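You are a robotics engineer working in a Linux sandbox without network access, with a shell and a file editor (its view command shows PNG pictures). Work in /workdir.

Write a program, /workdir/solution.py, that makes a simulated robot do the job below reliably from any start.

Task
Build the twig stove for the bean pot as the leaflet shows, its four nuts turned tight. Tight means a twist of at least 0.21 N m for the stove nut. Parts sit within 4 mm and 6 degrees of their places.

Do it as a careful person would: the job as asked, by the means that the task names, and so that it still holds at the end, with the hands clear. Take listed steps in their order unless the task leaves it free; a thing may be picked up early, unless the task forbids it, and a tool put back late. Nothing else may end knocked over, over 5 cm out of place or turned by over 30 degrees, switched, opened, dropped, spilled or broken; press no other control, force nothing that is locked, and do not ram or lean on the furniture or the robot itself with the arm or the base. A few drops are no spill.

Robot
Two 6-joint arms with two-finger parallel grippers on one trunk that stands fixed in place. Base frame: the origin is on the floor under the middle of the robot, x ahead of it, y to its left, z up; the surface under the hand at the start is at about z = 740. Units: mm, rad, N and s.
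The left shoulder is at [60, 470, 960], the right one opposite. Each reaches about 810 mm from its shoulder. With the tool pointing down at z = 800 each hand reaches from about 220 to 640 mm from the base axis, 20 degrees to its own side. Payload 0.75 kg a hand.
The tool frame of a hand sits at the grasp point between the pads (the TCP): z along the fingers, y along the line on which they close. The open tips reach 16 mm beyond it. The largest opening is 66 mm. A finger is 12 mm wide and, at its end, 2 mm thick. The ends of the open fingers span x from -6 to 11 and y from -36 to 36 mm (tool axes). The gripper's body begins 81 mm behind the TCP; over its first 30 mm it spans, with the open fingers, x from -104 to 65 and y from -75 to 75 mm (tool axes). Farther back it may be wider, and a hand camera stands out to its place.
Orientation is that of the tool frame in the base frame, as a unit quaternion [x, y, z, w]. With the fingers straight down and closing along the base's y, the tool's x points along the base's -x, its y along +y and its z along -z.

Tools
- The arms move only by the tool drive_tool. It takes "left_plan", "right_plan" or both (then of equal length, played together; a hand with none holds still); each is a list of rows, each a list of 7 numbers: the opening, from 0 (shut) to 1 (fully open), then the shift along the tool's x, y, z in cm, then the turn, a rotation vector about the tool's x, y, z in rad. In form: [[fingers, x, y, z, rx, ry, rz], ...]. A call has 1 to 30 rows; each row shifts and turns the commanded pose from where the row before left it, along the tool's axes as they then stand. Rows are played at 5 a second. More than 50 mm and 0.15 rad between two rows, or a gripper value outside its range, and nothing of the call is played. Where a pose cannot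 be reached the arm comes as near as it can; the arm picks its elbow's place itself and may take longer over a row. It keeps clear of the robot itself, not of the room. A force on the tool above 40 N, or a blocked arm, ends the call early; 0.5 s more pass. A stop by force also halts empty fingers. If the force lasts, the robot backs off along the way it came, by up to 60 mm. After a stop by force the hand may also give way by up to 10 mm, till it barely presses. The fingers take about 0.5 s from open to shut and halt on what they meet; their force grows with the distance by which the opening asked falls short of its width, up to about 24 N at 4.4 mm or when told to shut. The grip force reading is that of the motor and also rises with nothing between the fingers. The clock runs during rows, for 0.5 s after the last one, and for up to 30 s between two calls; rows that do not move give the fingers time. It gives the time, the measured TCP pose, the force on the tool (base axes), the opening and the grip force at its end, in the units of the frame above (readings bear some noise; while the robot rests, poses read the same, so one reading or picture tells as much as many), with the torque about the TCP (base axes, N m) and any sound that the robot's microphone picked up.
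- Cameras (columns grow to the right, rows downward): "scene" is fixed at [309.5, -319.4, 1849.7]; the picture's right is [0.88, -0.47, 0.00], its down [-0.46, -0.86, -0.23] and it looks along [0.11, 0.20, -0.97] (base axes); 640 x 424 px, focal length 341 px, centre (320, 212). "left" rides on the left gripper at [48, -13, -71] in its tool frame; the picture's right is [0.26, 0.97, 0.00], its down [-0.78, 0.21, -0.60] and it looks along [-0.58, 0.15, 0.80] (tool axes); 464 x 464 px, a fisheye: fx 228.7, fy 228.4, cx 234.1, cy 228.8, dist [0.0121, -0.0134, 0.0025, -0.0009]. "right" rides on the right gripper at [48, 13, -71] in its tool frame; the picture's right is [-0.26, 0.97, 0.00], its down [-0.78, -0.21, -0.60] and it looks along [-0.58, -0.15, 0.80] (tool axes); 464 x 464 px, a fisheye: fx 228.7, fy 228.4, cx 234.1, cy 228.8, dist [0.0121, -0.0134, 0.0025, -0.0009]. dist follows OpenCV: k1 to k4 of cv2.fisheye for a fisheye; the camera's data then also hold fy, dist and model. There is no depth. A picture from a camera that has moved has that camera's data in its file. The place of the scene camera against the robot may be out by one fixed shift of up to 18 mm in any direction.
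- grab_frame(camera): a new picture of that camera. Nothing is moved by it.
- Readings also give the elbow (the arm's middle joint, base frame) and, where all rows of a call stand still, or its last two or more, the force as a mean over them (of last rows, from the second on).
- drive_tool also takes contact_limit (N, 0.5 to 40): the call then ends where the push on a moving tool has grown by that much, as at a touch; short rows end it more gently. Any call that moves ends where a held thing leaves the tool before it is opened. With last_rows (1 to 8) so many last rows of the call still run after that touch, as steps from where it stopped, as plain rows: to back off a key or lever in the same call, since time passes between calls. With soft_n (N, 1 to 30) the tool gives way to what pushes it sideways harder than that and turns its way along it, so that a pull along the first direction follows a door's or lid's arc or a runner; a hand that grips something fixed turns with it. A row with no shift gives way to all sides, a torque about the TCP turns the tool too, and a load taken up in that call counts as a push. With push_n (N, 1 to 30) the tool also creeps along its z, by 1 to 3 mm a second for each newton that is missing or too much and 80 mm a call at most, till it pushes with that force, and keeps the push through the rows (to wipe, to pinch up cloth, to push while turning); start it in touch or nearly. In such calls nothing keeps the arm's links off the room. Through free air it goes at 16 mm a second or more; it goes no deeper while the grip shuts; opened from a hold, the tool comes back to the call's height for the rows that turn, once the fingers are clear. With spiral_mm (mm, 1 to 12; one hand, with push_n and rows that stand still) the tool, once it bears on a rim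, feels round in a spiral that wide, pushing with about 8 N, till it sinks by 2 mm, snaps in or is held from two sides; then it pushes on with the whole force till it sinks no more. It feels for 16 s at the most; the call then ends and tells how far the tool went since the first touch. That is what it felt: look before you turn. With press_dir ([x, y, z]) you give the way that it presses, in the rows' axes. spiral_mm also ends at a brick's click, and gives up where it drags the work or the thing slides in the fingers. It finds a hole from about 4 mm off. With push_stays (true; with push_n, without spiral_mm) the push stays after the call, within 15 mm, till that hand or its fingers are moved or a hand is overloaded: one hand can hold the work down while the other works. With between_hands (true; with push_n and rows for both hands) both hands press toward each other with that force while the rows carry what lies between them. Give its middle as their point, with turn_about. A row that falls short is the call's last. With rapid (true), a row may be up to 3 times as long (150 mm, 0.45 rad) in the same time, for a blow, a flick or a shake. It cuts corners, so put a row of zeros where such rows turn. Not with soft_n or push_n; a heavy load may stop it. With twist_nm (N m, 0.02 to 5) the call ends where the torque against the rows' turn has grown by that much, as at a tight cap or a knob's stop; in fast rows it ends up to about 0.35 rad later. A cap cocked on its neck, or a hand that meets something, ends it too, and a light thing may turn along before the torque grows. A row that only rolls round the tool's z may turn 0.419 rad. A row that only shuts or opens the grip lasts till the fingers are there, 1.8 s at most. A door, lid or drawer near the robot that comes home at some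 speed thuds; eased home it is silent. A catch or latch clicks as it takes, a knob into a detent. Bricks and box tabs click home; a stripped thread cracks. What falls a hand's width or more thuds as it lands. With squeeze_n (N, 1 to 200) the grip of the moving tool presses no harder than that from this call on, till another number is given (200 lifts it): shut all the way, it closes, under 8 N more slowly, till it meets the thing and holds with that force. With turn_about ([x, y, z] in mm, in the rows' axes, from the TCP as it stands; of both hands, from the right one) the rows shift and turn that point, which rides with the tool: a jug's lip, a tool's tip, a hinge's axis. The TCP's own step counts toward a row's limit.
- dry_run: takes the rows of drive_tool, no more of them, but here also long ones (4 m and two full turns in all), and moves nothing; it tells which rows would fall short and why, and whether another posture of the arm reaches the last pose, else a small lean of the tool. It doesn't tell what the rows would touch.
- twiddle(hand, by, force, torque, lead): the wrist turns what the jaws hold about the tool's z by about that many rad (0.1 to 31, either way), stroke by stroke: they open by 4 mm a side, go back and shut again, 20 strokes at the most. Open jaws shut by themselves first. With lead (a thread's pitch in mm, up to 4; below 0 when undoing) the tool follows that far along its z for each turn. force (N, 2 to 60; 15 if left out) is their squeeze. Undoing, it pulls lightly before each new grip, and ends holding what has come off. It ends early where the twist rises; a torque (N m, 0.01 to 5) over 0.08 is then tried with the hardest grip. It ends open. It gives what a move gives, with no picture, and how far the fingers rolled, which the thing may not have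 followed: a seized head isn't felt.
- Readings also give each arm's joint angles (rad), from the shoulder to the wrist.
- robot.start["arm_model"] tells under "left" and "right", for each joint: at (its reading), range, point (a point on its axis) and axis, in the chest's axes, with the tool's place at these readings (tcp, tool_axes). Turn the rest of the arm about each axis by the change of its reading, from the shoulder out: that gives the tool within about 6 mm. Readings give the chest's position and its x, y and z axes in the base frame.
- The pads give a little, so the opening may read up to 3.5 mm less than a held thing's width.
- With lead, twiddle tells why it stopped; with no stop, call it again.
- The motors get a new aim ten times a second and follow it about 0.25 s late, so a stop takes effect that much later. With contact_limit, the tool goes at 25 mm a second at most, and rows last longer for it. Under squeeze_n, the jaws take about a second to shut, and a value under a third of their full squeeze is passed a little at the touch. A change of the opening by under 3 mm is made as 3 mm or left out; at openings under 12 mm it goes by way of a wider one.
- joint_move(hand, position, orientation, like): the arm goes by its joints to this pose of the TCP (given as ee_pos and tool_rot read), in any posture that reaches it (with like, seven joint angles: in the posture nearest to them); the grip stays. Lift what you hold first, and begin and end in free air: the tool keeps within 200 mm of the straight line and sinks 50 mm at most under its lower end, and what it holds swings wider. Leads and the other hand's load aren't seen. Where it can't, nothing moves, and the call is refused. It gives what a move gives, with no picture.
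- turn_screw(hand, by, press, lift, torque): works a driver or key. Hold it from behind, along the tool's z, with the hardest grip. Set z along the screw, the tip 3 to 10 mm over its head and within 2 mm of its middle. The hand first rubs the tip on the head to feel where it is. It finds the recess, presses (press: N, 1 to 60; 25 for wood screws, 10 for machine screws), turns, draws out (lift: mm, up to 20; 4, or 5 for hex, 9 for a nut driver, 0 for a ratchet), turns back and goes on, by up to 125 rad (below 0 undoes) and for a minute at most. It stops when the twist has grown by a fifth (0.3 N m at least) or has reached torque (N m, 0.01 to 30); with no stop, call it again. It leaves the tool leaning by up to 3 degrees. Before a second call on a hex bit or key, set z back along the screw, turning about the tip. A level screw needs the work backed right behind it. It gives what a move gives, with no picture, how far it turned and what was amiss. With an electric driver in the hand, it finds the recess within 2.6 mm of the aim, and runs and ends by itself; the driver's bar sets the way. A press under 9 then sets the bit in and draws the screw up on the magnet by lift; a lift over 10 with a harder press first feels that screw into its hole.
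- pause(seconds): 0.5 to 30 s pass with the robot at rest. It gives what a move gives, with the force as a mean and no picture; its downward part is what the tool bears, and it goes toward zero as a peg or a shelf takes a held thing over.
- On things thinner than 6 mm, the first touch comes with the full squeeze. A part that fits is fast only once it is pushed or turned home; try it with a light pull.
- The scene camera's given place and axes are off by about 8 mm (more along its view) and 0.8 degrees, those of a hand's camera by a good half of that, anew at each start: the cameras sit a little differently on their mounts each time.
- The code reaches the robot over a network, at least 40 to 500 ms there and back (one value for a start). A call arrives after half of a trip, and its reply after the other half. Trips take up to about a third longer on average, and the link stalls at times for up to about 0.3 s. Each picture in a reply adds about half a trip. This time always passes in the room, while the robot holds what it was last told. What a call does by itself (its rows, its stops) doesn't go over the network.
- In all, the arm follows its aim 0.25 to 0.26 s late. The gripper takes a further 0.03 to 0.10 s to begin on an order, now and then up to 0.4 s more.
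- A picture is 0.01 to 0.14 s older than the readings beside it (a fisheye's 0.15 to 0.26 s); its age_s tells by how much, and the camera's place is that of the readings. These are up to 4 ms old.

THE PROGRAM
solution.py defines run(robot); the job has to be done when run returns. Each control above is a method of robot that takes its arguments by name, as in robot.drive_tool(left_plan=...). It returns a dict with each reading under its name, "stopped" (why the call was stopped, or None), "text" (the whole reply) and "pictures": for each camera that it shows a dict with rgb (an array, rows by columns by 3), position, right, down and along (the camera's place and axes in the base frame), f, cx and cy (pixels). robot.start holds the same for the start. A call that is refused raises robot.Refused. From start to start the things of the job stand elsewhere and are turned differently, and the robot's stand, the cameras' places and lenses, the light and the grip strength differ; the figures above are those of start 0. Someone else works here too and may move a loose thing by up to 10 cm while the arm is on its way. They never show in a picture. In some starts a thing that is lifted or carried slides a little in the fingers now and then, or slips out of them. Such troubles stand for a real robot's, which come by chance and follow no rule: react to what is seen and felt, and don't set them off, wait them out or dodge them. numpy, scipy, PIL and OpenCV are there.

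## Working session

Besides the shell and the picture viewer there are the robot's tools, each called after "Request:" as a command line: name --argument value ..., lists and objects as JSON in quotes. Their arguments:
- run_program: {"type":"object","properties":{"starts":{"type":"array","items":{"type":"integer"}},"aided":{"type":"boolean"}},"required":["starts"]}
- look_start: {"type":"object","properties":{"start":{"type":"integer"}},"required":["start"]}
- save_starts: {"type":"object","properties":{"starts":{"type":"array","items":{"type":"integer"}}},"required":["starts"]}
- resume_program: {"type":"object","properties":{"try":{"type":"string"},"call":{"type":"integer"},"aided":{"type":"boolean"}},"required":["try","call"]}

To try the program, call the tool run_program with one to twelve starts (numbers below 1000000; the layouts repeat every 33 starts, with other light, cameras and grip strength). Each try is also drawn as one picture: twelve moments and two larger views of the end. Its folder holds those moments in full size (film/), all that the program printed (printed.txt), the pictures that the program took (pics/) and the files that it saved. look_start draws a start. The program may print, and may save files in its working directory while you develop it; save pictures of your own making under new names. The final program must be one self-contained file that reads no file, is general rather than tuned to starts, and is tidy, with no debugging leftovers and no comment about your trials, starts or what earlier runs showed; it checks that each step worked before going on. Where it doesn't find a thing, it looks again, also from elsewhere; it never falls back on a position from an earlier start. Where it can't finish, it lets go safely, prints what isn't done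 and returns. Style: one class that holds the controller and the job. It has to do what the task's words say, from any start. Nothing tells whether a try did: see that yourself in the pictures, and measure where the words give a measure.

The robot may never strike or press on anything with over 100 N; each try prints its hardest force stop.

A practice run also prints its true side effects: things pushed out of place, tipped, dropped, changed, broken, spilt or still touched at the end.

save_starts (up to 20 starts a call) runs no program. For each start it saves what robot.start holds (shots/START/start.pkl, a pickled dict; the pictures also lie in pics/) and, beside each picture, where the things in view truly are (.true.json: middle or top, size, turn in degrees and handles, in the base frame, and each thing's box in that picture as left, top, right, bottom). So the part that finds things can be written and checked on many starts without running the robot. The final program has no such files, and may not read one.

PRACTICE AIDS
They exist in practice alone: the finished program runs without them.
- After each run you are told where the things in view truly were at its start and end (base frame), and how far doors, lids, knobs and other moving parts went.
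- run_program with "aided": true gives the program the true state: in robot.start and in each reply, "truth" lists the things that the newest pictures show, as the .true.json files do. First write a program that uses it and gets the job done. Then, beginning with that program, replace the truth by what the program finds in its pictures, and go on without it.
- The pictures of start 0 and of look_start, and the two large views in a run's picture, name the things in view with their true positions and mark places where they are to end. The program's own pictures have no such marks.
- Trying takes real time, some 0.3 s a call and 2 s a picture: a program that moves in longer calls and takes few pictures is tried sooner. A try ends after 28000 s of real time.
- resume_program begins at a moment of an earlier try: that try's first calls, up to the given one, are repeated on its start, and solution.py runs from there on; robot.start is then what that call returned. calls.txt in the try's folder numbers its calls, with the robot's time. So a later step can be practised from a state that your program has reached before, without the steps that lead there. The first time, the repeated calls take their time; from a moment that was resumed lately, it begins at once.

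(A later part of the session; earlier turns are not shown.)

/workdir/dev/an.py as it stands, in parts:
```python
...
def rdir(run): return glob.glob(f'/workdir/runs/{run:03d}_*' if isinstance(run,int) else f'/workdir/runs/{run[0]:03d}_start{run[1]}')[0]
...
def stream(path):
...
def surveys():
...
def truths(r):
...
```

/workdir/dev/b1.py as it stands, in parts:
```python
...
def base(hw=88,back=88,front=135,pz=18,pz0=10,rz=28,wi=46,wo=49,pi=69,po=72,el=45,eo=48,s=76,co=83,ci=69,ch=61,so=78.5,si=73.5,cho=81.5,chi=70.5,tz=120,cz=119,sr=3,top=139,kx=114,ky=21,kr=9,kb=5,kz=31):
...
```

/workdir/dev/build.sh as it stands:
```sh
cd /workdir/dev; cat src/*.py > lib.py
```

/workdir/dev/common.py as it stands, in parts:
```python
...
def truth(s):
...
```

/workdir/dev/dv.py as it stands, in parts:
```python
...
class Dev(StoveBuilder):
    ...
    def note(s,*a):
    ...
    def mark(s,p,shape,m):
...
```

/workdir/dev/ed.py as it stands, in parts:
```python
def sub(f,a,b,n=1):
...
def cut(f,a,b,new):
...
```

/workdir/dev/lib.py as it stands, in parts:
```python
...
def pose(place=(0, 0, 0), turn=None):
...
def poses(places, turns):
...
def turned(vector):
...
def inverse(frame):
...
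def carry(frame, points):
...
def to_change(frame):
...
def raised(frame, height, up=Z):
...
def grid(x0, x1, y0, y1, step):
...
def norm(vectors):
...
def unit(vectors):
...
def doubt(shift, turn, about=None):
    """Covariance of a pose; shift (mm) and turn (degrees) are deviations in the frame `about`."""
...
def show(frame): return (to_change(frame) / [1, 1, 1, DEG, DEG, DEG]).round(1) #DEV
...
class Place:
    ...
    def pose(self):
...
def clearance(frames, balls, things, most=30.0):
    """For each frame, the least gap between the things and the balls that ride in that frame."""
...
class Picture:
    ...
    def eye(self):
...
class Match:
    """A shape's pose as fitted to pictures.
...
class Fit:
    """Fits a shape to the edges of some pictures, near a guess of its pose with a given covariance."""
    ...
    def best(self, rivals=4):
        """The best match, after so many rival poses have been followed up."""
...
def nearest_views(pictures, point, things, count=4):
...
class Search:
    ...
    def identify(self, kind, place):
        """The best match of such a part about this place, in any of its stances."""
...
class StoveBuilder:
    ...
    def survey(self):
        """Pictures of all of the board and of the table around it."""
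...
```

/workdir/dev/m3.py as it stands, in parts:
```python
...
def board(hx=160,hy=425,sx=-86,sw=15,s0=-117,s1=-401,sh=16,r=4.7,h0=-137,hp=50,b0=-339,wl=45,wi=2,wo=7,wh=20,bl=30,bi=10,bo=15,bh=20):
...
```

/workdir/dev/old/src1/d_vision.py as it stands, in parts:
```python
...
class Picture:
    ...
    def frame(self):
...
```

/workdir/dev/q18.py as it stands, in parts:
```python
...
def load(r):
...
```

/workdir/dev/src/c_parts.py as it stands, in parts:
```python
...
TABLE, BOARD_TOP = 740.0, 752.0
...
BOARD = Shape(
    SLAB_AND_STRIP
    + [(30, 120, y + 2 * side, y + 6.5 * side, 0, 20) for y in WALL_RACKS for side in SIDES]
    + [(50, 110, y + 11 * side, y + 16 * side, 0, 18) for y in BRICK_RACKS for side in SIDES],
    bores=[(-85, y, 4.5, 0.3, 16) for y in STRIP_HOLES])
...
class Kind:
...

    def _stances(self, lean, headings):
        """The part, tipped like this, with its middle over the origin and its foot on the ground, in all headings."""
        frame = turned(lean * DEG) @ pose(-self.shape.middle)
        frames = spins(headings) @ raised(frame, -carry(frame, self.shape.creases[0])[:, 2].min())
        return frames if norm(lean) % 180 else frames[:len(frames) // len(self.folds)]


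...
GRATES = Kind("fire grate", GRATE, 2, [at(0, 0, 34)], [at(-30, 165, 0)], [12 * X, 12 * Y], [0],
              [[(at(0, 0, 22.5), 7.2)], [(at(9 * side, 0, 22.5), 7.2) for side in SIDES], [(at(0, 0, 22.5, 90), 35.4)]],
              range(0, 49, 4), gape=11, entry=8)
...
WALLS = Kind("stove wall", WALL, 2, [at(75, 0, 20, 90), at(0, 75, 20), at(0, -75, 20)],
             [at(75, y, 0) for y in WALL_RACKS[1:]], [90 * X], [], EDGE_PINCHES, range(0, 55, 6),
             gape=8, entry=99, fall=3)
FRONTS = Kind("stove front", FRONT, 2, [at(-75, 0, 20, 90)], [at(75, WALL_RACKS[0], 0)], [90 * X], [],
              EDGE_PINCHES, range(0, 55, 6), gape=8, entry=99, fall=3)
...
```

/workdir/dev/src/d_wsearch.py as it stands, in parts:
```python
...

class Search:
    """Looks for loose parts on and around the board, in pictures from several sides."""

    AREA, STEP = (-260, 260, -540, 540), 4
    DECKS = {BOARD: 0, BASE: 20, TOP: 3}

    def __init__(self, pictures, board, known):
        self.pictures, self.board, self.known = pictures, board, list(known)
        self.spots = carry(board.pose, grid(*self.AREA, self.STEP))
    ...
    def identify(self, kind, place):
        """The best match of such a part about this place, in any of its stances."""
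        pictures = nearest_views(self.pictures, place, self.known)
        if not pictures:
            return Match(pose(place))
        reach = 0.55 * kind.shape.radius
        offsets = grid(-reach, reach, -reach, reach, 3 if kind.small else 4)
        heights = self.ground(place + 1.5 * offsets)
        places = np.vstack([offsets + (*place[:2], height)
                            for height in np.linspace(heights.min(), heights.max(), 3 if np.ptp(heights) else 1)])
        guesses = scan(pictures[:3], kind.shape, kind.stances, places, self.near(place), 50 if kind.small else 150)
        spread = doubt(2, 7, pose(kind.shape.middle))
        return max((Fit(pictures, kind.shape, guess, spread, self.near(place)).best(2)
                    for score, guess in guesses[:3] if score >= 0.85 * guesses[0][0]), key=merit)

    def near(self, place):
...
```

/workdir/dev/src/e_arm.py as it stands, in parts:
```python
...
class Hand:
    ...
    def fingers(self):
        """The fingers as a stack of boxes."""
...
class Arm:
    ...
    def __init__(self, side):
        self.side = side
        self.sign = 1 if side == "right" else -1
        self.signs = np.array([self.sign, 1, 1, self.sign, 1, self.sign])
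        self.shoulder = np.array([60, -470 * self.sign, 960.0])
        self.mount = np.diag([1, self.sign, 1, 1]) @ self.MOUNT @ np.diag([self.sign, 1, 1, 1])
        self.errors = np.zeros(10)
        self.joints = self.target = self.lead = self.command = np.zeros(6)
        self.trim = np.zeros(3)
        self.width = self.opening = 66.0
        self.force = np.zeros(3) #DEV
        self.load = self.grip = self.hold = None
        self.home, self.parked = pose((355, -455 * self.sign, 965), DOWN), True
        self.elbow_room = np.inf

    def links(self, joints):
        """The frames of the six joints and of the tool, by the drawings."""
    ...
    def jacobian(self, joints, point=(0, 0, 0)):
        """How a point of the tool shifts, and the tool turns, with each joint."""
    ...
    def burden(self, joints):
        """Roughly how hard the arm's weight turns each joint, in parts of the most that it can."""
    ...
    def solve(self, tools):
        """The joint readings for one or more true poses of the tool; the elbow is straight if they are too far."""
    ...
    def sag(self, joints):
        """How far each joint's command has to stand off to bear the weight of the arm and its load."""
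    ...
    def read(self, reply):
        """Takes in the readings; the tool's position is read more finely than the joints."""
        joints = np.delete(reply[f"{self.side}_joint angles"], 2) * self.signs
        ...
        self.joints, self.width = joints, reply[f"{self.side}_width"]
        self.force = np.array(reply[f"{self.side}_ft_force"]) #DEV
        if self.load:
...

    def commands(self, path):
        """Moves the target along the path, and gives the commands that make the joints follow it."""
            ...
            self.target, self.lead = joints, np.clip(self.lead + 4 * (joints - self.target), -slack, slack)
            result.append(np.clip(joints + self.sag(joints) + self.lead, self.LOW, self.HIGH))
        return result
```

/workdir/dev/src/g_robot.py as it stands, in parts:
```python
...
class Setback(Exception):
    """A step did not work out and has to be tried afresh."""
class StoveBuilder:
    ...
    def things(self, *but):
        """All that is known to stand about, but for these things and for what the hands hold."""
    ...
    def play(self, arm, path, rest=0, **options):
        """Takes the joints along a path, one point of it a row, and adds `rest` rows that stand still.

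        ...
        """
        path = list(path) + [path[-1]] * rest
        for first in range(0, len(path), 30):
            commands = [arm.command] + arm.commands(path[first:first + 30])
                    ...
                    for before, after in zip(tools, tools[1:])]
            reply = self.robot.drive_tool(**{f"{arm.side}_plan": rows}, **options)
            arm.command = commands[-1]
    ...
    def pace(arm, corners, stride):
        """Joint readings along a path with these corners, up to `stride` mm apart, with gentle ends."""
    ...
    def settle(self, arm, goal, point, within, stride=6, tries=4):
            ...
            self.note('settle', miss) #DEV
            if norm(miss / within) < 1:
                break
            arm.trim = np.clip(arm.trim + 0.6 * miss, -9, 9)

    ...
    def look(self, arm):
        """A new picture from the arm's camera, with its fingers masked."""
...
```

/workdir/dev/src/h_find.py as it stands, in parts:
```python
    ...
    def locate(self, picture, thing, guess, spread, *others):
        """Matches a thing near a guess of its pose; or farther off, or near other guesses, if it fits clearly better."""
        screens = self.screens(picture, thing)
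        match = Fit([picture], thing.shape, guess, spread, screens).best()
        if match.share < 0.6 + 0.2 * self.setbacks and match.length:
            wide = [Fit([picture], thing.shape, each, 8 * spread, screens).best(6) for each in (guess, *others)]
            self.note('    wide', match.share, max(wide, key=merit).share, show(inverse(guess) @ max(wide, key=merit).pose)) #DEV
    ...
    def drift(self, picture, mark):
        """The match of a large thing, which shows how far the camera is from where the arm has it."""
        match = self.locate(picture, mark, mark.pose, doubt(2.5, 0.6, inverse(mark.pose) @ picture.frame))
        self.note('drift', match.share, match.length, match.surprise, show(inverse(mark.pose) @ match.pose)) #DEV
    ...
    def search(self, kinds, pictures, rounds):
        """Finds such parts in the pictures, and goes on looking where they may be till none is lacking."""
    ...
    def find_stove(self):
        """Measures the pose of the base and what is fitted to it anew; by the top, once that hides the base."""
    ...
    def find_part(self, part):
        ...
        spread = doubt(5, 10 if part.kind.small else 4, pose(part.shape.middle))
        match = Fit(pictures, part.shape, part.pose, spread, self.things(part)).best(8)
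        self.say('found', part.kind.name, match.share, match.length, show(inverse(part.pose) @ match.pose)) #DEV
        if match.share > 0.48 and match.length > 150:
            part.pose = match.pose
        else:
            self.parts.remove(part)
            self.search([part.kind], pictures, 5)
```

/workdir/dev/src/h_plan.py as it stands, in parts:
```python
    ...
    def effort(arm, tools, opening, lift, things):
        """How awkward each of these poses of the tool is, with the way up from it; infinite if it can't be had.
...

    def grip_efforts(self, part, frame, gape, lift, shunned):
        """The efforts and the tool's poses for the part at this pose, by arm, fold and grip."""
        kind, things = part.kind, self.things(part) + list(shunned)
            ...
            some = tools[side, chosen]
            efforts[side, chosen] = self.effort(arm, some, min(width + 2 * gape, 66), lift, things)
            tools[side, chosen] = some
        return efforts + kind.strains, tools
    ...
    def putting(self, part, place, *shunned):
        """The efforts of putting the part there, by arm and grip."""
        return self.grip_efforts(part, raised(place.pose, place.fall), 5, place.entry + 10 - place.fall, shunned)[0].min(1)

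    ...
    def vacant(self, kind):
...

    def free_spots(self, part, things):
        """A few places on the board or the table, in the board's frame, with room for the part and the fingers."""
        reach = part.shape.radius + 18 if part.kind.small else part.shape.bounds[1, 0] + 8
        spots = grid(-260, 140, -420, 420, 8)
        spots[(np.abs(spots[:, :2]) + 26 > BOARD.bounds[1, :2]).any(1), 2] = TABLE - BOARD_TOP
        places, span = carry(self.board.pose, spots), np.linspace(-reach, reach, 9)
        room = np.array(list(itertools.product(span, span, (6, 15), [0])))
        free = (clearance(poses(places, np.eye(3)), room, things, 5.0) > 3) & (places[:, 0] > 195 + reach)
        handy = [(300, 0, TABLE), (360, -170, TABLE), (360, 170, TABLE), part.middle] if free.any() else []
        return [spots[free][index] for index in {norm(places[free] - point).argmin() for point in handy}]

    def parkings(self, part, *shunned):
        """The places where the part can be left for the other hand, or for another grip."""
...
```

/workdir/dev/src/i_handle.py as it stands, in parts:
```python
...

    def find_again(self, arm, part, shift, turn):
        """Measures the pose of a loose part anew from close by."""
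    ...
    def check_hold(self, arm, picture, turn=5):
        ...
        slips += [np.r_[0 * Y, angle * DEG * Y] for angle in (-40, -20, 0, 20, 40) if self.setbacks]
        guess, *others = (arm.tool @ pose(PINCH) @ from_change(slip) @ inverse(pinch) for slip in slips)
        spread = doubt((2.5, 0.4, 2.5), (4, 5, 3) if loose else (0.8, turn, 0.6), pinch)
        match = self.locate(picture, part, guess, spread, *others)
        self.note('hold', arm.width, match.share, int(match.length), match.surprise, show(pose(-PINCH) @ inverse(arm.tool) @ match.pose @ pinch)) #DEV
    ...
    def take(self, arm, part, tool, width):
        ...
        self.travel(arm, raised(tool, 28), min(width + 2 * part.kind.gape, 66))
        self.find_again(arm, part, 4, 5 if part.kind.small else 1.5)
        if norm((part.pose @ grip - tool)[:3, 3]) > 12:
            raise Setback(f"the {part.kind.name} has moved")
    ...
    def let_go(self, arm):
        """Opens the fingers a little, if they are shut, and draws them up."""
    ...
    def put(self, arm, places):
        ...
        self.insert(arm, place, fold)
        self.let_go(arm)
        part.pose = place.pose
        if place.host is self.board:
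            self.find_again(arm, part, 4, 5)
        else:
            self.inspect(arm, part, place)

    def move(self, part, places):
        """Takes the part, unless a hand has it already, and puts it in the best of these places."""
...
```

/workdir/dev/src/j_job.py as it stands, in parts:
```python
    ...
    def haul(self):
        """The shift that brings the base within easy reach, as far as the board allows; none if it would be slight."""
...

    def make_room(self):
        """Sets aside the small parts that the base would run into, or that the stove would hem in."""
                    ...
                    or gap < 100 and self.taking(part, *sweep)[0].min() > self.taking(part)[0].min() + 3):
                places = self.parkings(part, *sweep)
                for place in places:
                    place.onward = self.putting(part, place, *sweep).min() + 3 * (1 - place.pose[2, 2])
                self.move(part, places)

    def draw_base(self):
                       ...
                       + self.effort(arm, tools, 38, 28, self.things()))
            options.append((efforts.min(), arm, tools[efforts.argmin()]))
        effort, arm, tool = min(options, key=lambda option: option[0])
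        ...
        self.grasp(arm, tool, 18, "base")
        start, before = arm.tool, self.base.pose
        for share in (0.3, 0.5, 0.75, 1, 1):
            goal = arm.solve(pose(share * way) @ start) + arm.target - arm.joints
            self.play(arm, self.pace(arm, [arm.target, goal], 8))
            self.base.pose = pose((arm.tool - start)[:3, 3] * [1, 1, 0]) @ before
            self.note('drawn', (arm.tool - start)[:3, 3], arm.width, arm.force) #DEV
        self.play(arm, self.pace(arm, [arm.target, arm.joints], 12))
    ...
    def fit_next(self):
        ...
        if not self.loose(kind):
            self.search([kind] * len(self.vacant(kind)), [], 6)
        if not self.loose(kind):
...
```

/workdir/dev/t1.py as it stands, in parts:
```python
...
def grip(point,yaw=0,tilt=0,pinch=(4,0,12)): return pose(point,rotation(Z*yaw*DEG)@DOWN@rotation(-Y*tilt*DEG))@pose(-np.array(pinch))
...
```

```bash
cd /workdir/dev; cat > st.py <<'E'
"""st.py first_run : statistics of shares"""
import sys,glob,re,numpy as np
D={}
for f in sorted(glob.glob('/workdir/runs/*/log.txt')):
    r=f.split('/')[-2]
    if int(r[:3])<int(sys.argv[1]): continue
    kind=''
    for l in open(f):
        w=l.split()
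        if len(w)<6: continue
        if w[2]=='*': w.pop(2)
        tag=r[1:3]+':'+r.split('start')[1]+'@'+w[0][1:]
        if w[2]=='move': kind=w[4]
        try:
            if w[2] in('again','seated','found'): D.setdefault((w[2],w[4]),[]).append((float(w[5]),tag))
            if w[2]=='hold': D.setdefault(('hold',kind),[]).append((float(w[4]),tag))
            if w[2]=='drift' and float(w[4])>300: D.setdefault(('drift',kind),[]).append((float(w[3]),tag))
        except ValueError: pass
for k in sorted(D):
    if len(sys.argv)>2 and k[0] not in sys.argv[2:]: continue
    v=sorted(D[k]);print(*k,len(v),np.percentile([x[0] for x in v],[10,50,90]).round(2),*['%.2f(%s)'%x for x in v[:3]])
E
python st.py 40
```

```text
again bar 9 [0.68 0.69 0.79] 0.62(44:36@921) 0.69(44:36@901) 0.69(44:36@951)
again brick 22 [0.3  0.78 0.85] 0.13(46:61@300) 0.22(46:61@351) 0.30(46:61@328)
again front 2 [0.62 0.64 0.66] 0.62(46:43@343) 0.67(46:55@327)
again grate 5 [0.67 0.72 0.77] 0.66(46:37@95) 0.68(46:61@175) 0.72(46:55@135)
again nut 12 [0.44 0.74 0.81] 0.21(46:42@83) 0.42(46:61@56) 0.61(46:42@58)
again pan 12 [0.64 0.76 0.83] 0.18(46:42@153) 0.64(46:42@123) 0.67(46:42@165)
again rest 14 [0.68 0.79 0.87] 0.61(44:36@680) 0.68(44:36@634) 0.69(44:36@582)
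again top 6 [0.76 0.78 0.82] 0.75(46:43@373) 0.76(47:43@373) 0.76(48:43@373)
again wall 9 [0.6  0.78 0.86] 0.54(46:37@287) 0.62(46:37@317) 0.67(46:37@198)
drift  22 [0.71 0.8  0.85] 0.67(46:37@40) 0.69(46:37@48) 0.71(40:36@420)
drift bar 59 [0.61 0.66 0.76] 0.58(44:36@743) 0.59(44:36@917) 0.59(44:36@940)
drift brick 91 [0.59 0.69 0.79] 0.54(46:37@130) 0.54(46:37@141) 0.54(46:37@144)
drift front 13 [0.56 0.6  0.64] 0.53(46:55@349) 0.56(46:55@338) 0.56(46:55@344)
drift grate 20 [0.63 0.68 0.71] 0.61(46:37@105) 0.61(46:37@109) 0.63(46:37@119)
drift nut 20 [0.74 0.79 0.93] 0.64(46:42@92) 0.72(46:42@80) 0.74(46:42@75)
drift pan 187 [0.62 0.76 0.94] 0.48(46:42@542) 0.53(46:42@515) 0.55(46:42@203)
drift rest 56 [0.7  0.79 0.84] 0.53(44:36@668) 0.53(44:36@677) 0.58(44:36@671)
drift top 1 [0.63 0.63 0.63] 0.63(46:43@406)
drift wall 84 [0.39 0.63 0.77] 0.35(46:37@352) 0.35(46:37@352) 0.36(46:37@344)
found bar 5 [0.65 0.68 0.69] 0.64(44:36@919) 0.67(46:34@78) 0.68(46:34@70)
found brick 13 [0.18 0.62 0.67] 0.16(46:61@298) 0.18(46:61@267) 0.18(46:61@335)
found nut 1 [0.32 0.32 0.32] 0.32(46:42@90)
found pan 4 [0.22 0.46 0.58] 0.14(46:42@162) 0.41(46:42@197) 0.52(46:42@178)
found wall 1 [0.24 0.24 0.24] 0.24(46:37@213)
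hold  10 [0.69 0.76 0.86] 0.69(43:36@467) 0.69(43:36@470) 0.72(43:36@476)
hold bar 43 [0.58 0.66 0.81] 0.48(44:36@940) 0.53(44:36@942) 0.56(44:36@870)
hold brick 64 [0.69 0.76 0.83] 0.60(46:43@201) 0.64(46:43@213) 0.66(46:34@186)
hold front 13 [0.72 0.8  0.83] 0.67(46:43@351) 0.70(46:55@333) 0.78(46:43@367)
hold grate 20 [0.7  0.76 0.8 ] 0.67(46:37@116) 0.69(46:37@109) 0.70(46:37@105)
hold nut 20 [0.63 0.72 0.75] 0.56(46:42@47) 0.60(46:42@49) 0.63(46:42@55)
hold pan 30 [0.6  0.75 0.87] 0.57(46:42@137) 0.58(46:42@132) 0.59(46:42@142)
hold rest 43 [0.61 0.8  0.9 ] 0.55(44:36@677) 0.58(44:36@689) 0.59(44:36@668)
hold top 7 [0.77 0.82 0.84] 0.75(46:43@379) 0.79(46:43@406) 0.82(46:55@374)
hold wall 53 [0.64 0.74 0.83] 0.44(46:37@413) 0.58(46:37@401) 0.59(46:37@295)
seated bar 1 [0.93 0.93 0.93] 0.93(45:36@736)
seated brick 12 [0.83 0.85 0.93] 0.79(46:34@168) 0.83(46:37@195) 0.83(46:55@181)
seated front 2 [0.65 0.69 0.73] 0.64(46:43@370) 0.74(46:55@361)
seated grate 5 [0.62 0.69 0.73] 0.58(46:37@119) 0.67(46:61@197) 0.69(46:43@179)
seated nut 11 [0.69 0.79 0.84] 0.68(43:36@479) 0.69(40:36@432) 0.70(43:36@432)
seated pan 5 [0.71 0.72 0.85] 0.71(46:61@172) 0.72(46:34@114) 0.72(46:37@93)
seated rest 4 [0.77 0.8  0.81] 0.76(44:36@605) 0.79(44:36@632) 0.80(44:36@708)
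seated wall 7 [0.67 0.72 0.74] 0.66(46:55@297) 0.68(46:43@286) 0.69(46:37@314)
```

```bash
cd /workdir/dev; cat > /tmp/e.py <<'E'
from ed import sub, cut
# rows that would be too long are split
cut('g_robot.py','        path = list(path) + [path[-1]] * rest\n','            reply = self.robot.drive_tool(','''        whole = [arm.command]
        for command in arm.commands(list(path) + [path[-1]] * rest):
            size = norm(arm.row(whole[-1], command).reshape(2, 3) / [[4.8], [0.145]]).max()
            whole += list(np.linspace(whole[-1], command, 2 + int(size / (3 if "rapid" in options else 1)))[1:])
        for first in range(0, len(whole) - 1, 30):
            commands = whole[first:first + 31]
            rows = [[float(arm.opening / 66), *arm.row(*pair).tolist()] for pair in zip(commands, commands[1:])]
''')
sub('e_arm.py','''    def commands(self, path):''','''    def overload(self, joints, weight, point):
        """By how much the arm and a weight at this point are a greater burden than the shoulder can lift."""
        return self.burden(joints)[..., 1] + weight * norm((point - self.shoulder)[:2]) / 7000 - 1.62

    def eased(self, joints):
        """These joint angles; but while the shoulder can't lift, other joints stand in for its short moves upward."""
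        if not self.load or self.overload(self.joints, self.load.kind.weight, self.load.middle) < 0:
            return joints
        lack = np.clip(self.joints[1] - joints[1], 0, 0.04)
        motion = self.jacobian(joints, self.hold[:3, 3])[:3]
        waist, elbow, pitch = -lack * np.linalg.solve(motion[:, ::2], motion[:, 1])
        return joints + [waist, max(lack - 0.015, 0), elbow, 0, pitch, 0]

    def row(self, before, after):
        """The shift (cm) and the turn of the tool from one command to another."""
        return to_change(inverse(self.links(before)[-1]) @ self.links(after)[-1]) / [10, 10, 10, 1, 1, 1]

    def commands(self, path):''')
sub('e_arm.py','np.clip(joints + self.sag(joints) + self.lead','np.clip(self.eased(joints) + self.sag(joints) + self.lead')
sub('e_arm.py','        self.trim = np.zeros(3)\n        self.force = np.zeros(3) #DEV\n','        self.trim = self.force = np.zeros(3)\n')
sub('e_arm.py','''        self.force = np.array(reply[f"{self.side}_ft_force"]) #DEV''','''        self.force = np.array(reply[f"{self.side}_ft_force"])''')
sub('g_robot.py','''            if norm(miss / within) < 1:
                break
''','''            if miss[2] < -4 and arm.force[2] > 18:
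                raise Setback("the hand has met something")
            if norm(miss / within) < 1:
                break
''')
# finding again
sub('h_find.py','if match.share < 0.6 + 0.2 * self.setbacks and match.length:','if match.share < 0.6 + 0.2 * self.setbacks and match.length and others:')
sub('h_find.py','for each in (guess, *others)]','for each in others]')
sub('h_find.py','"""Matches a thing near a guess of its pose; or farther off, or near other guesses, if it fits clearly better."""','"""Matches a thing near a guess of its pose; or more widely around other guesses, if it fits clearly better."""')
sub('h_find.py','inverse(mark.pose) @ picture.frame))','inverse(mark.pose) @ picture.frame), mark.pose)')
sub('i_handle.py','''        guess, *others = (arm.tool''','''        guesses = [arm.tool''')
sub('i_handle.py','for slip in slips)','for slip in slips]')
sub('i_handle.py','self.locate(picture, part, guess, spread, *others)','self.locate(picture, part, guesses[0], spread, *guesses)')
cut('i_handle.py','    def find_again(','        part.pose = match.pose\n\n    def check_hold','''    def find_again(self, arm, part):
        """Measures the pose of a loose part anew from close by; sheets show edge on, and could be mistaken farther off."""
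        spread = doubt((4, 4, 2.5), (1.5, 1.5, 5 if part.kind.small else 2), inverse(part.pose) @ pose(part.middle))
        match = self.locate(self.look(arm), part, part.pose, spread, *[part.pose] * (part.kind not in (WALLS, FRONTS)))
        self.note('again', part.kind.name, match.share, match.length, match.surprise, show(inverse(part.pose) @ match.pose)) #DEV
        if match.share < 0.46 - 0.02 * self.setbacks:
            raise Setback(f"the {part.kind.name} is not where it was")
''')
sub('i_handle.py','self.find_again(arm, part, 4, 5 if part.kind.small else 1.5)','self.find_again(arm, part)')
sub('i_handle.py','self.find_again(arm, part, 4, 5)','self.find_again(arm, part)')
sub('i_handle.py','if norm((part.pose @ grip - tool)[:3, 3]) > 12:','if norm(to_change(inverse(tool) @ part.pose @ grip) / [14, 14, 14, 0.3, 0.3, 0.3]) > 1:')
# heavy loads
sub('h_plan.py','''    def grip_efforts(self, part, frame, gape, lift, shunned):
        """The efforts and the tool's poses for the part at this pose, by arm, fold and grip."""''','''    def grip_efforts(self, part, frame, gape, lift, shunned, for_good=False):
        """The efforts and the tool's poses for the part at this pose, by arm, fold and grip.

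        Unless it is to stay there for good, the shoulder has to be strong enough to lift it.
        """''')
sub('h_plan.py','''            efforts[side, chosen] = self.effort(arm, some, min(width + 2 * gape, 66), lift, things)
''','''            overload = np.maximum(arm.overload(arm.solve(some), kind.weight, frame[:3, 3]) + 0.07, 0)
            efforts[side, chosen] = (self.effort(arm, some, min(width + 2 * gape, 66), lift, things)
                                     + (10 if for_good else 600) * overload ** 2)
''')
sub('h_plan.py','''        return self.grip_efforts(part, raised(place.pose, place.fall), 5, place.entry + 10 - place.fall, shunned)[0].min(1)''','''        frame, lift = raised(place.pose, place.fall), place.entry + 10 - place.fall
        return self.grip_efforts(part, frame, 5, lift, shunned, place.host is not self.board)[0].min(1)''')
cut('h_plan.py','    def free_spots(','    def parkings(','''    def free_spots(self, part, things):
        """A few places on the board, in its frame, with room for the part and the fingers."""
        reach = part.shape.radius + 18 if part.kind.small else part.shape.bounds[1, 0] + 8
        spots = grid(-260, 160, -424, 424, 4)
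        places, size = carry(self.board.pose, spots), 2 * round(reach / 4) + 1
        empty = clearance(poses(places, np.eye(3)), np.array([(0, 0, 6, 0.0), (0, 0, 15, 0)]), things, 5.0) > 3
        free = cv2.erode(np.uint8(empty).reshape(106, -1), np.ones((size, size))).ravel() > 0
        free &= (np.abs(spots[:, :2]) + (44 if part.kind is GRATES else 24) <= BOARD.bounds[1, :2]).all(1)
        handy = [(250, 0, TABLE), (360, -170, TABLE), (360, 170, TABLE), part.middle] if free.any() else []
        return [spots[free][index] for index in {norm(places[free] - point).argmin() for point in handy}]

''')
# resting flat
sub('c_parts.py','''    def _stances(self''','''    def flat(self, frame):
        """The pose, tipped about the part's middle so that it stands or lies flat."""
        up = frame[2, :3]
        axes = np.array([Z, unit(up * [1, 1, 0])]) if self.round else np.eye(3)
        nearest = max([*axes, *-axes], key=lambda axis: axis @ up)
        return frame @ pose(self.shape.middle) @ turned(np.cross(nearest, up)) @ pose(-self.shape.middle)

    def _stances(self''')
sub('d_wsearch.py','''class Search:''','''def resting(pictures, kind, match, others):
    """The match of a part; or that of the part set flat, if that is about as good."""
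    guess = kind.flat(match.pose)
    spread = doubt(2, (1, 1, 4), inverse(guess) @ pose(carry(guess, kind.shape.middle)))
    flat = Fit(pictures, kind.shape, guess, spread, others).best(2)
    return Match(flat.pose, max(flat.share, match.share), flat.length) if flat.share > match.share - 0.04 else match


class Search:''')
sub('d_wsearch.py','''        return max((Fit(pictures, kind.shape, guess, spread, self.near(place)).best(2)
                    for score, guess in guesses[:3] if score >= 0.85 * guesses[0][0]), key=merit)
''','''        match = max((Fit(pictures, kind.shape, guess, spread, self.near(place)).best(2)
                     for score, guess in guesses[:3] if score >= 0.85 * guesses[0][0]), key=merit)
        return resting(pictures, kind, match, self.near(place)) if match.share > 0.4 else match
''')
sub('h_find.py','''        match = Fit(pictures, part.shape, part.pose, spread, self.things(part)).best(8)
''','''        match = Fit(pictures, part.shape, part.pose, spread, self.things(part)).best(8)
        match = resting(pictures, part.kind, match, self.things(part))
''')
# the pull
cut('j_job.py','        start, before = arm.tool, self.base.pose\n','            self.base.pose = pose((arm.tool','''        start, before = arm.tool, self.base.pose
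        self.play(arm, self.pace(arm, [arm.target, arm.target + 0.07 * arm.sign * np.eye(6)[0]], 12))
        for share in [*np.linspace(0, 1, int(norm(way) / 13) + 2)[1:], 1]:
            goal = arm.solve(pose(share * way) @ start) + arm.target - arm.joints
            self.play(arm, self.pace(arm, [arm.target, np.clip(goal, arm.joints - 0.12, arm.joints + 0.12)], 8))
''')
sub('j_job.py','options.append((efforts.min(), arm, tools[efforts.argmin()]))','options.append((efforts.min() + arm.sign * self.base.pose[1, 3] / 100, arm, tools[efforts.argmin()]))')
sub('j_job.py','''        self.let_go(arm)
        self.find_stove()

    # ---- the job''','''        self.let_go(arm)
        self.find_stove()
        self.in_work = None
        if self.haul().any():
            raise Setback("the base is still too far off")

    # ---- the job''')
sub('j_job.py','''                places = self.parkings(part, *sweep)
                for place in places:
                    place.onward = self.putting(part, place, *sweep).min() + 3 * (1 - place.pose[2, 2])
                self.move(part, places)
''','''                self.set_aside(part, *sweep)
''')
sub('j_job.py','''    def make_room(self):''','''    def set_aside(self, part, *shunned):
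        """Puts the part where it is easy to take again, best upright, and clear of the shunned things."""
        places = self.parkings(part, *shunned)
        for place in places:
            place.onward = self.putting(part, place, *shunned).min() + 3 * (1 - place.pose[2, 2])
        self.move(part, places)

    def make_room(self):''')
sub('j_job.py','self.search([kind] * len(self.vacant(kind)), [], 6)','self.search([kind] * len(self.vacant(kind)), [], 4)')
E
python - < /tmp/e.py; sh build.sh; sed -n '/def play/,/return False/p' src/g_robot.py; grep -n "def nearest_views" src/*.py; time python q17.py 2>&1 | cut -c1-200
```

```text
    def play(self, arm, path, rest=0, **options):
        """Takes the joints along a path, one point of it a row, and adds `rest` rows that stand still.

        Tells whether the move was ended by a twist that the options set as its limit.
        """
        whole = [arm.command]
        for command in arm.commands(list(path) + [path[-1]] * rest):
            size = norm(arm.row(whole[-1], command).reshape(2, 3) / [[4.8], [0.145]]).max()
            whole += list(np.linspace(whole[-1], command, 2 + int(size / (3 if "rapid" in options else 1)))[1:])
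        for first in range(0, len(whole) - 1, 30):
            commands = whole[first:first + 31]
            rows = [[float(arm.opening / 66), *arm.row(*pair).tolist()] for pair in zip(commands, commands[1:])]
            reply = self.robot.drive_tool(**{f"{arm.side}_plan": rows}, **options)
            arm.command = commands[-1]
            self.read(reply)
            if reply["stopped"] or "out of reach" in reply["text"]:
                arm.target, arm.command = arm.joints, arm.joints + arm.sag(arm.joints) + arm.lead
                if "torque grew" in reply["text"]:
                    return True
                raise Setback(reply["stopped"] or "a pose was out of reach")
        return False
src/d_wsearch.py:1:def nearest_views(pictures, point, things, count=4):
multiprocessing.pool.RemoteTraceback: 
"""
Traceback (most recent call last):
  File "/workdir/dev/q17.py", line 12, in one
    e=min([norm(carry(C,p.middle)-t['centre']) for t in T if t['name']==k.name]+[99]);sh=[l[1] for l in S.log if norm(l[3]-p.middle)<1e-6][0];tl=np.arccos(min(1,p.pose[2,2]))/DEG
                                                                                         ~~~~~~~~~~~~~~~~~~~~~~~~~~~~~~~~~~~~~~~~~~~~~~~~~^^^
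IndexError: list index out of range
"""

The above exception was the direct cause of the following exception:

Traceback (most recent call last):
  File "/workdir/dev/q17.py", line 18, in <module>
    for o in Pool(2).imap(one,[x for x in surveys() if len(sys.argv)<2 or x[1] in map(int,sys.argv[1:])]): print(o,flush=True)
             ~~~~~~~~~~~~^^^^^^^^^^^^^^^^^^^^^^^^^^^^^^^^^^^^^^^^^^^^^^^^^^^^^^^^^^^^^^^^^^^^^^^^^^^^^^^^
IndexError: list index out of rangeTraceback (most recent call last):
  File "<stdin>", line 30, in <module>
  File "/workdir/dev/ed.py", line 3, in sub
    s=open(f).read();assert s.count(a)==n,(f,a,s.count(a));open(f,'w').write(s.replace(a,b))
                            ^^^^^^^^^^^^^
AssertionError: ('/workdir/dev/src/e_arm.py', '        self.trim = np.zeros(3)\n        self.force = np.zeros(3) #DEV\n', 0)

real	0m18.218s
user	0m32.014s
sys	0m0.804s
```

```bash
cd /workdir/dev; python - <<'E'
s=open('/tmp/e.py').read()
i=s.index("sub('e_arm.py','        self.trim = np.zeros(3)\\n        self.force");j=s.index('\n',i)
open('/tmp/e2.py','w').write("from ed import sub, cut\nsub('e_arm.py','        self.force = np.zeros(3) #DEV\\n','')\nsub('e_arm.py','self.trim = np.zeros(3)','self.trim = self.force = np.zeros(3)')"+s[j:])
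E
python - < /tmp/e2.py && sh build.sh && sed -i 's/norm(l\[3\]-p.middle)<1e-6\]\[0\]/norm((l[3]-p.middle)[:2])<1e-6][0]/' q17.py && time python q17.py 2>&1 | cut -c1-200
```

```text
33 16s P 59 G 64 B 67 77 72 W 52 55 64 F 51 T 64 N 75 69 79 71 R 64 58 59 60 B 95
34 17s P 59 G 66 B 80 76 75 W 69 70 69 F 61 T 60 N 77 76 66<27 68<30 R 68 63 59 60 B 62<73
35 14s P 56 G 60 B 78 81 82 W 68 67 73 F 66 T 55 N 59<57 71 67 64 R 63<92 64 70 57 B 71<15
36 16s P 63 G 68 B 74 77 72 W 74 63 68 F 65 T 71 N 80 77 86 78 R 59<89 68 66 59 B 74
37 19s P 52 G 64 B 60 67 74 W 59 58 57 F 57 T 57 N 70 61 70 69 R 63 61 58 56 B 72
38 21s P 52 G 65 B 72 75 73 W 65 68 67 F 63 T 61 N 74 76 77 74 R 70 65 65 64 B 75
39 16s P 63 G 65 B 72 76 81 W 63 69 73 F 64 T 67 N 74 75 78 63<57 R 78 73 78 74 B 78
40 13s P 61 G 67 B 69 70 74 W 56 56 58 F 51 T 63 N 74 69 66<24 68 R 67 61 64 60 B 70
41 22s P 63 G 69 B 84 78 70 W 61 68 75 F 64 T 62 N 75 74 71 69 R 71 64 60 59 B 81<17
42 15s P 58 G 65 B 77 79 75 W 60 68 75 F 57 T 61 N 79 68<23 79 58<91 R 64 65 60 68 B 76
43 16s P 61 G 62 B 73 78 82 W 72 65 69 F 72 T 66 N 75 72 68<22 75 R 74 62 65 68 B 74
44 16s P 64 G 68 B 79 76 75 W 69 74 75 F 64 T 65 N 79 71 64 65 R 78 62 73 53<89 B 70<61
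45 15s P 57 G 71 B 81 78 75 W 69 68 74 F 66 T 60 N 76 77 70 79 R 67 75 68 64 B 77<82
46 19s P 62 G 68 B 74 81 77 W 61 70 64 F 59 T 67 N 80 75 74 77 R 71 71 68 61 B 79
47 21s P 61 G 72 B 76 73 67 W 68 71 61 F 62 T 67 N 77 70 65 75 R 62 66 62 51 B 64
48 21s P 56 G 61 B 67 65 68 W 53 53 57 F 49 T 68 N 70 65 72 68 R 68 66 59 53 B 64
49 16s P 58 G 66 B 83 77 79 W 69 77 69 F 62 T 64 N 77 69 75 64<57 R 60<90 72 71 73 B 82
50 18s P 54 G 60 B 75 75 73 W 57 61 62 F 56 T 61 N 78 63<60 78 67<31 R 69 69 52 MISS B 71<16([[670.0, -233.0, 752.0], [667.0, -212.0, 750.0], [271.0, -404.0, 760.0]], [[668.0, 77.0, 755.0], [567.0, -2
51 15s P 66 G 70 B 74 70 79 W 71 64 64 F 72 T 67 N 85 80 70<89 82 R 65 73 66 70 B 80<16
52 14s P 64 G 71 B 74 80 81 W 71 75 79 F 70 T 69 N 64<89 78 82 73<59 R 76 75 73 76 B 72
53 12s P 61 G 65 B 73 74 72 W 62 62 65 F 61 T 65 N 78 57<88 76 78 R 76 75 67 66 B 71
54 17s P 60 G 72 B 80 83 84 W 76 76 70 F 70 T 59 N 68 66 78 75 R 80 77 67 69 B 84<15
55 15s P 63 G 73 B 76 80 82 W 66 62 72 F 67 T 68 N 80 74 84 83 R 71 78 74 61 B 70<12
56  9s P 65 G 70 B 83 82 84 W 75 62 73 F 67 T 64 N 77 73 70<29 75 R 72 76 64 68 B 80
57 13s P 64 G 71 B 79 77 80 W 64 64 62 F 62 T 62 N 76 76 69<19 65 R 68 75 62 60 B 79
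58 19s P 59 G 69 B 69 75 78 W 64 64 64 F 57 T 69 N 72 72 78 73 R 71 67 65 54<89 B 72
59 14s P 58 G 65 B 77 79 75 W 55 61 60 F 59 T 54 N 76 74 73 65 R 71 63 67 59 B 72
60 14s P 55 G 65 B 78 78 77 W 62 59 62 F 58 T 68 N 80 78 74 72<27 R 75 65 71 63 B 67<91
61 19s P 60 G 65 B 78 72 79 W 64 61 60 F 62 T 53 N 77 63<34 71 MISS R 78 68 61 65 B 70([[363.0, 81.0, 760.0], [391.0, 333.0, 759.0], [471.0, -409.0, 752.0]], [[706.0, 158.0, 755.0], [599.0, -159.0, 76
62 24s P 59 G 69 B 67 73 74 W 53 49 52 F 45 T 65 N 72 75 66 MISS R 68 66 58 49!99<91 B 61<16([[313.0, 181.0, 749.0], [430.0, 357.0, 760.0], [422.0, 302.0, 760.0]], [[569.0, -185.0, 767.0], [679.0, 62.
63 11s P 55 G 70 B 82 82 74 W 64 67 71 F 64 T 63 N 79 72 79 68 R 71 71 70 72 B 83
64 14s P 60 G 68 B 78 75 77 W 58 60 64 F 55 T 57 N 68<24 68<25 71 69<23 R 67 58 72 60 B 75
65 20s P 53 G 60 B 64 68 67 W 56 58 58 F 58 T 61 N 83 75 71 72<111 R 68 58 62 55 B 85
real	4m39.584s
user	8m50.703s
sys	0m4.028s
```

```bash
cd /workdir/dev; cat > /tmp/e.py <<'E'
from q10 import *
from q18 import load
for r in surveys():
    if r[1] not in (34,35,41,44,45,50,51,54,55,60,62,47,48): continue
    b,ps=survey(r);P=load(r).parts;T=truths(r)+truth(r[1]%33)
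    bar=[p for p in P if p.kind is BARS][0];S=Search(ps,b.board,b.things()+[p for p in P if p is not bar])
    o=''
    for ch in (True,False):
        BAR.chamfered=ch;m=S.identify(BARS,bar.middle);pics=nearest_views(ps,bar.middle,S.known)
        g=BARS.flat(m.pose);f=Fit(pics,BAR,g,doubt(2,(1,1,4),inverse(g)@pose(carry(g,BAR.middle))),S.near(bar.middle)).best(2)
        o+=' | %.2f lean %.0f side %.0f z %.0f flat %.2f'%(m.share,np.arctan2(m.pose[2,1],m.pose[2,2])/DEG,np.arcsin(m.pose[2,0])/DEG,carry(m.pose,BAR.middle)[2],f.share)
    print(r[1],[(t['centre'][2],t.get('tilt')) for t in T if t['name']=='twig bar'][:1],carry(inverse(b.board.pose),bar.middle).round(),o)
E
python - < /tmp/e.py
```

```text
34 [(758.0, 90)] [-157. -100.    6.]  | 0.65 lean 73 side 0 z 758 flat 0.56 | 0.60 lean 91 side 0 z 759 flat 0.58
35 [(764.0, 17)] [-157. -379.   12.]  | 0.75 lean 0 side 15 z 763 flat 0.63 | 0.73 lean -0 side -15 z 763 flat 0.61
41 [(764.0, 17)] [-163. -312.   13.]  | 0.81 lean -1 side -18 z 764 flat 0.64 | 0.78 lean -1 side -16 z 764 flat 0.62
44 [(755.0, 64)] [ -54. -434.    1.]  | 0.71 lean 61 side 9 z 753 flat 0.45 | 0.67 lean 61 side 9 z 753 flat 0.41
45 [(746.0, 90)] [-139. -474.   -6.]  | 0.75 lean 84 side 1 z 744 flat 0.71 | 0.63 lean 91 side 1 z 745 flat 0.61
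47 [(770.0, 0)] [-136.  -63.   20.]  | 0.63 lean -2 side 0 z 773 flat 0.63 | 0.63 lean 1 side 0 z 773 flat 0.61
48 [(770.0, 0)] [-127. -378.   16.]  | 0.64 lean 2 side -1 z 767 flat 0.64 | 0.62 lean 1 side -1 z 767 flat 0.61
50 [(764.0, 17)] [-166. -210.   13.]  | 0.75 lean -2 side -16 z 763 flat 0.64 | 0.76 lean -1 side -16 z 762 flat 0.67
51 [(764.0, 17)] [ 162. -205.   12.]  | 0.81 lean -1 side -16 z 765 flat 0.71 | 0.80 lean -0 side -16 z 765 flat 0.66
54 [(764.0, 17)] [-106. -439.   12.]  | 0.86 lean 3 side 14 z 764 flat 0.75 | 0.74 lean -3 side -15 z 763 flat 0.62
55 [(770.0, 0)] [-135. -256.   17.]  | 0.74 lean 11 side -1 z 769 flat 0.64 | 0.73 lean 0 side -0 z 769 flat 0.69
60 [(758.0, 90)] [-147. -388.    9.]  | 0.66 lean 91 side 1 z 761 flat 0.66 | 0.58 lean 90 side -1 z 760 flat 0.56
62 [(764.0, 17)] [-159. -389.   12.]  | 0.61 lean -5 side -16 z 763 flat 0.49 | 0.56 lean -3 side -16 z 762 flat 0.43
```

```bash
cd /workdir/dev; cat > /tmp/e.py <<'E'
from an import *
for r in ((44,36),(45,36)):
    ms=[m for m in stream(rdir(r)+'/marks.pkl') if abs(m[1].radius-BAR.radius)<1.5]
    for n,sh,T,share in ms:
        if 780<n<899 : continue
        p=look(r,n);G=BARS.flat(p.frame@T)
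        o=[]
        for ch in (True,False):
            BAR.chamfered=ch
            m=Fit([p],BAR,G,doubt(3,(5,1,1),pose(BAR.middle))).best()
            o.append('%.2f %4.0f'%(m.share,np.arctan2(m.pose[2,1],m.pose[2,2])/DEG))
        print(r[0],n,' | '.join(o),[t.get('tilt') for t in p.truth or [] if t['name']=='twig bar'],end=' ;; ')
E
python - < /tmp/e.py; python z.py 45:36 0 720 730 733
```

```text
44 711 0.75    1 | 0.78    1 [0] ;; 44 718 0.73    2 | 0.77    2 [0] ;; 44 721 0.75   -0 | 0.70    0 [3] ;; 44 723 0.77    1 | 0.70    1 [2] ;; 44 729 0.69    4 | 0.68  -10 [2] ;; 44 732 0.59   -3 | 0.64   -1 [7] ;; 44 736 0.61    5 | 0.61    1 [8] ;; 44 743 0.65   -0 | 0.65   -8 [1] ;; 44 746 0.62   -1 | 0.67    0 [8] ;; 44 750 0.65   11 | 0.62   -0 [8] ;; 44 756 0.73   12 | 0.65    4 [10] ;; 44 758 0.66    7 | 0.64    6 [8] ;; 44 765 0.71    5 | 0.65   -5 [3] ;; 44 768 0.61   -2 | 0.64   -0 [7] ;; 44 773 0.68   12 | 0.63    1 [9] ;; 44 780 0.70    6 | 0.64   -3 [4] ;; 44 899 0.69   95 | 0.65   86 [90] ;; 44 901 0.71   89 | 0.66   86 [90] ;; 44 921 0.65   98 | 0.58   93 [90] ;; 44 929 0.62   89 | 0.61   84 [90] ;; 44 931 0.58   84 | 0.65   85 [101] ;; 44 935 0.60   90 | 0.59   90 [105] ;; 44 940 0.52   91 | 0.48   92 [115] ;; 44 942 0.53   95 | 0.53   95 [113] ;; 44 948 0.64   91 | 0.64   91 [108] ;; 44 951 0.68   79 | 0.70   80 [90] ;; 45 711 0.77    1 | 0.80    1 [0] ;; 45 717 0.76    3 | 0.78    2 [0] ;; 45 720 0.77   -0 | 0.70   -5 [3] ;; 45 724 0.80    1 | 0.73    1 [2] ;; 45 730 0.73    2 | 0.68   -9 [3] ;; 45 733 0.66   -2 | 0.69   -7 [0] ;; 45 736 0.75    2 | 0.75    8 [0] ;; 
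```

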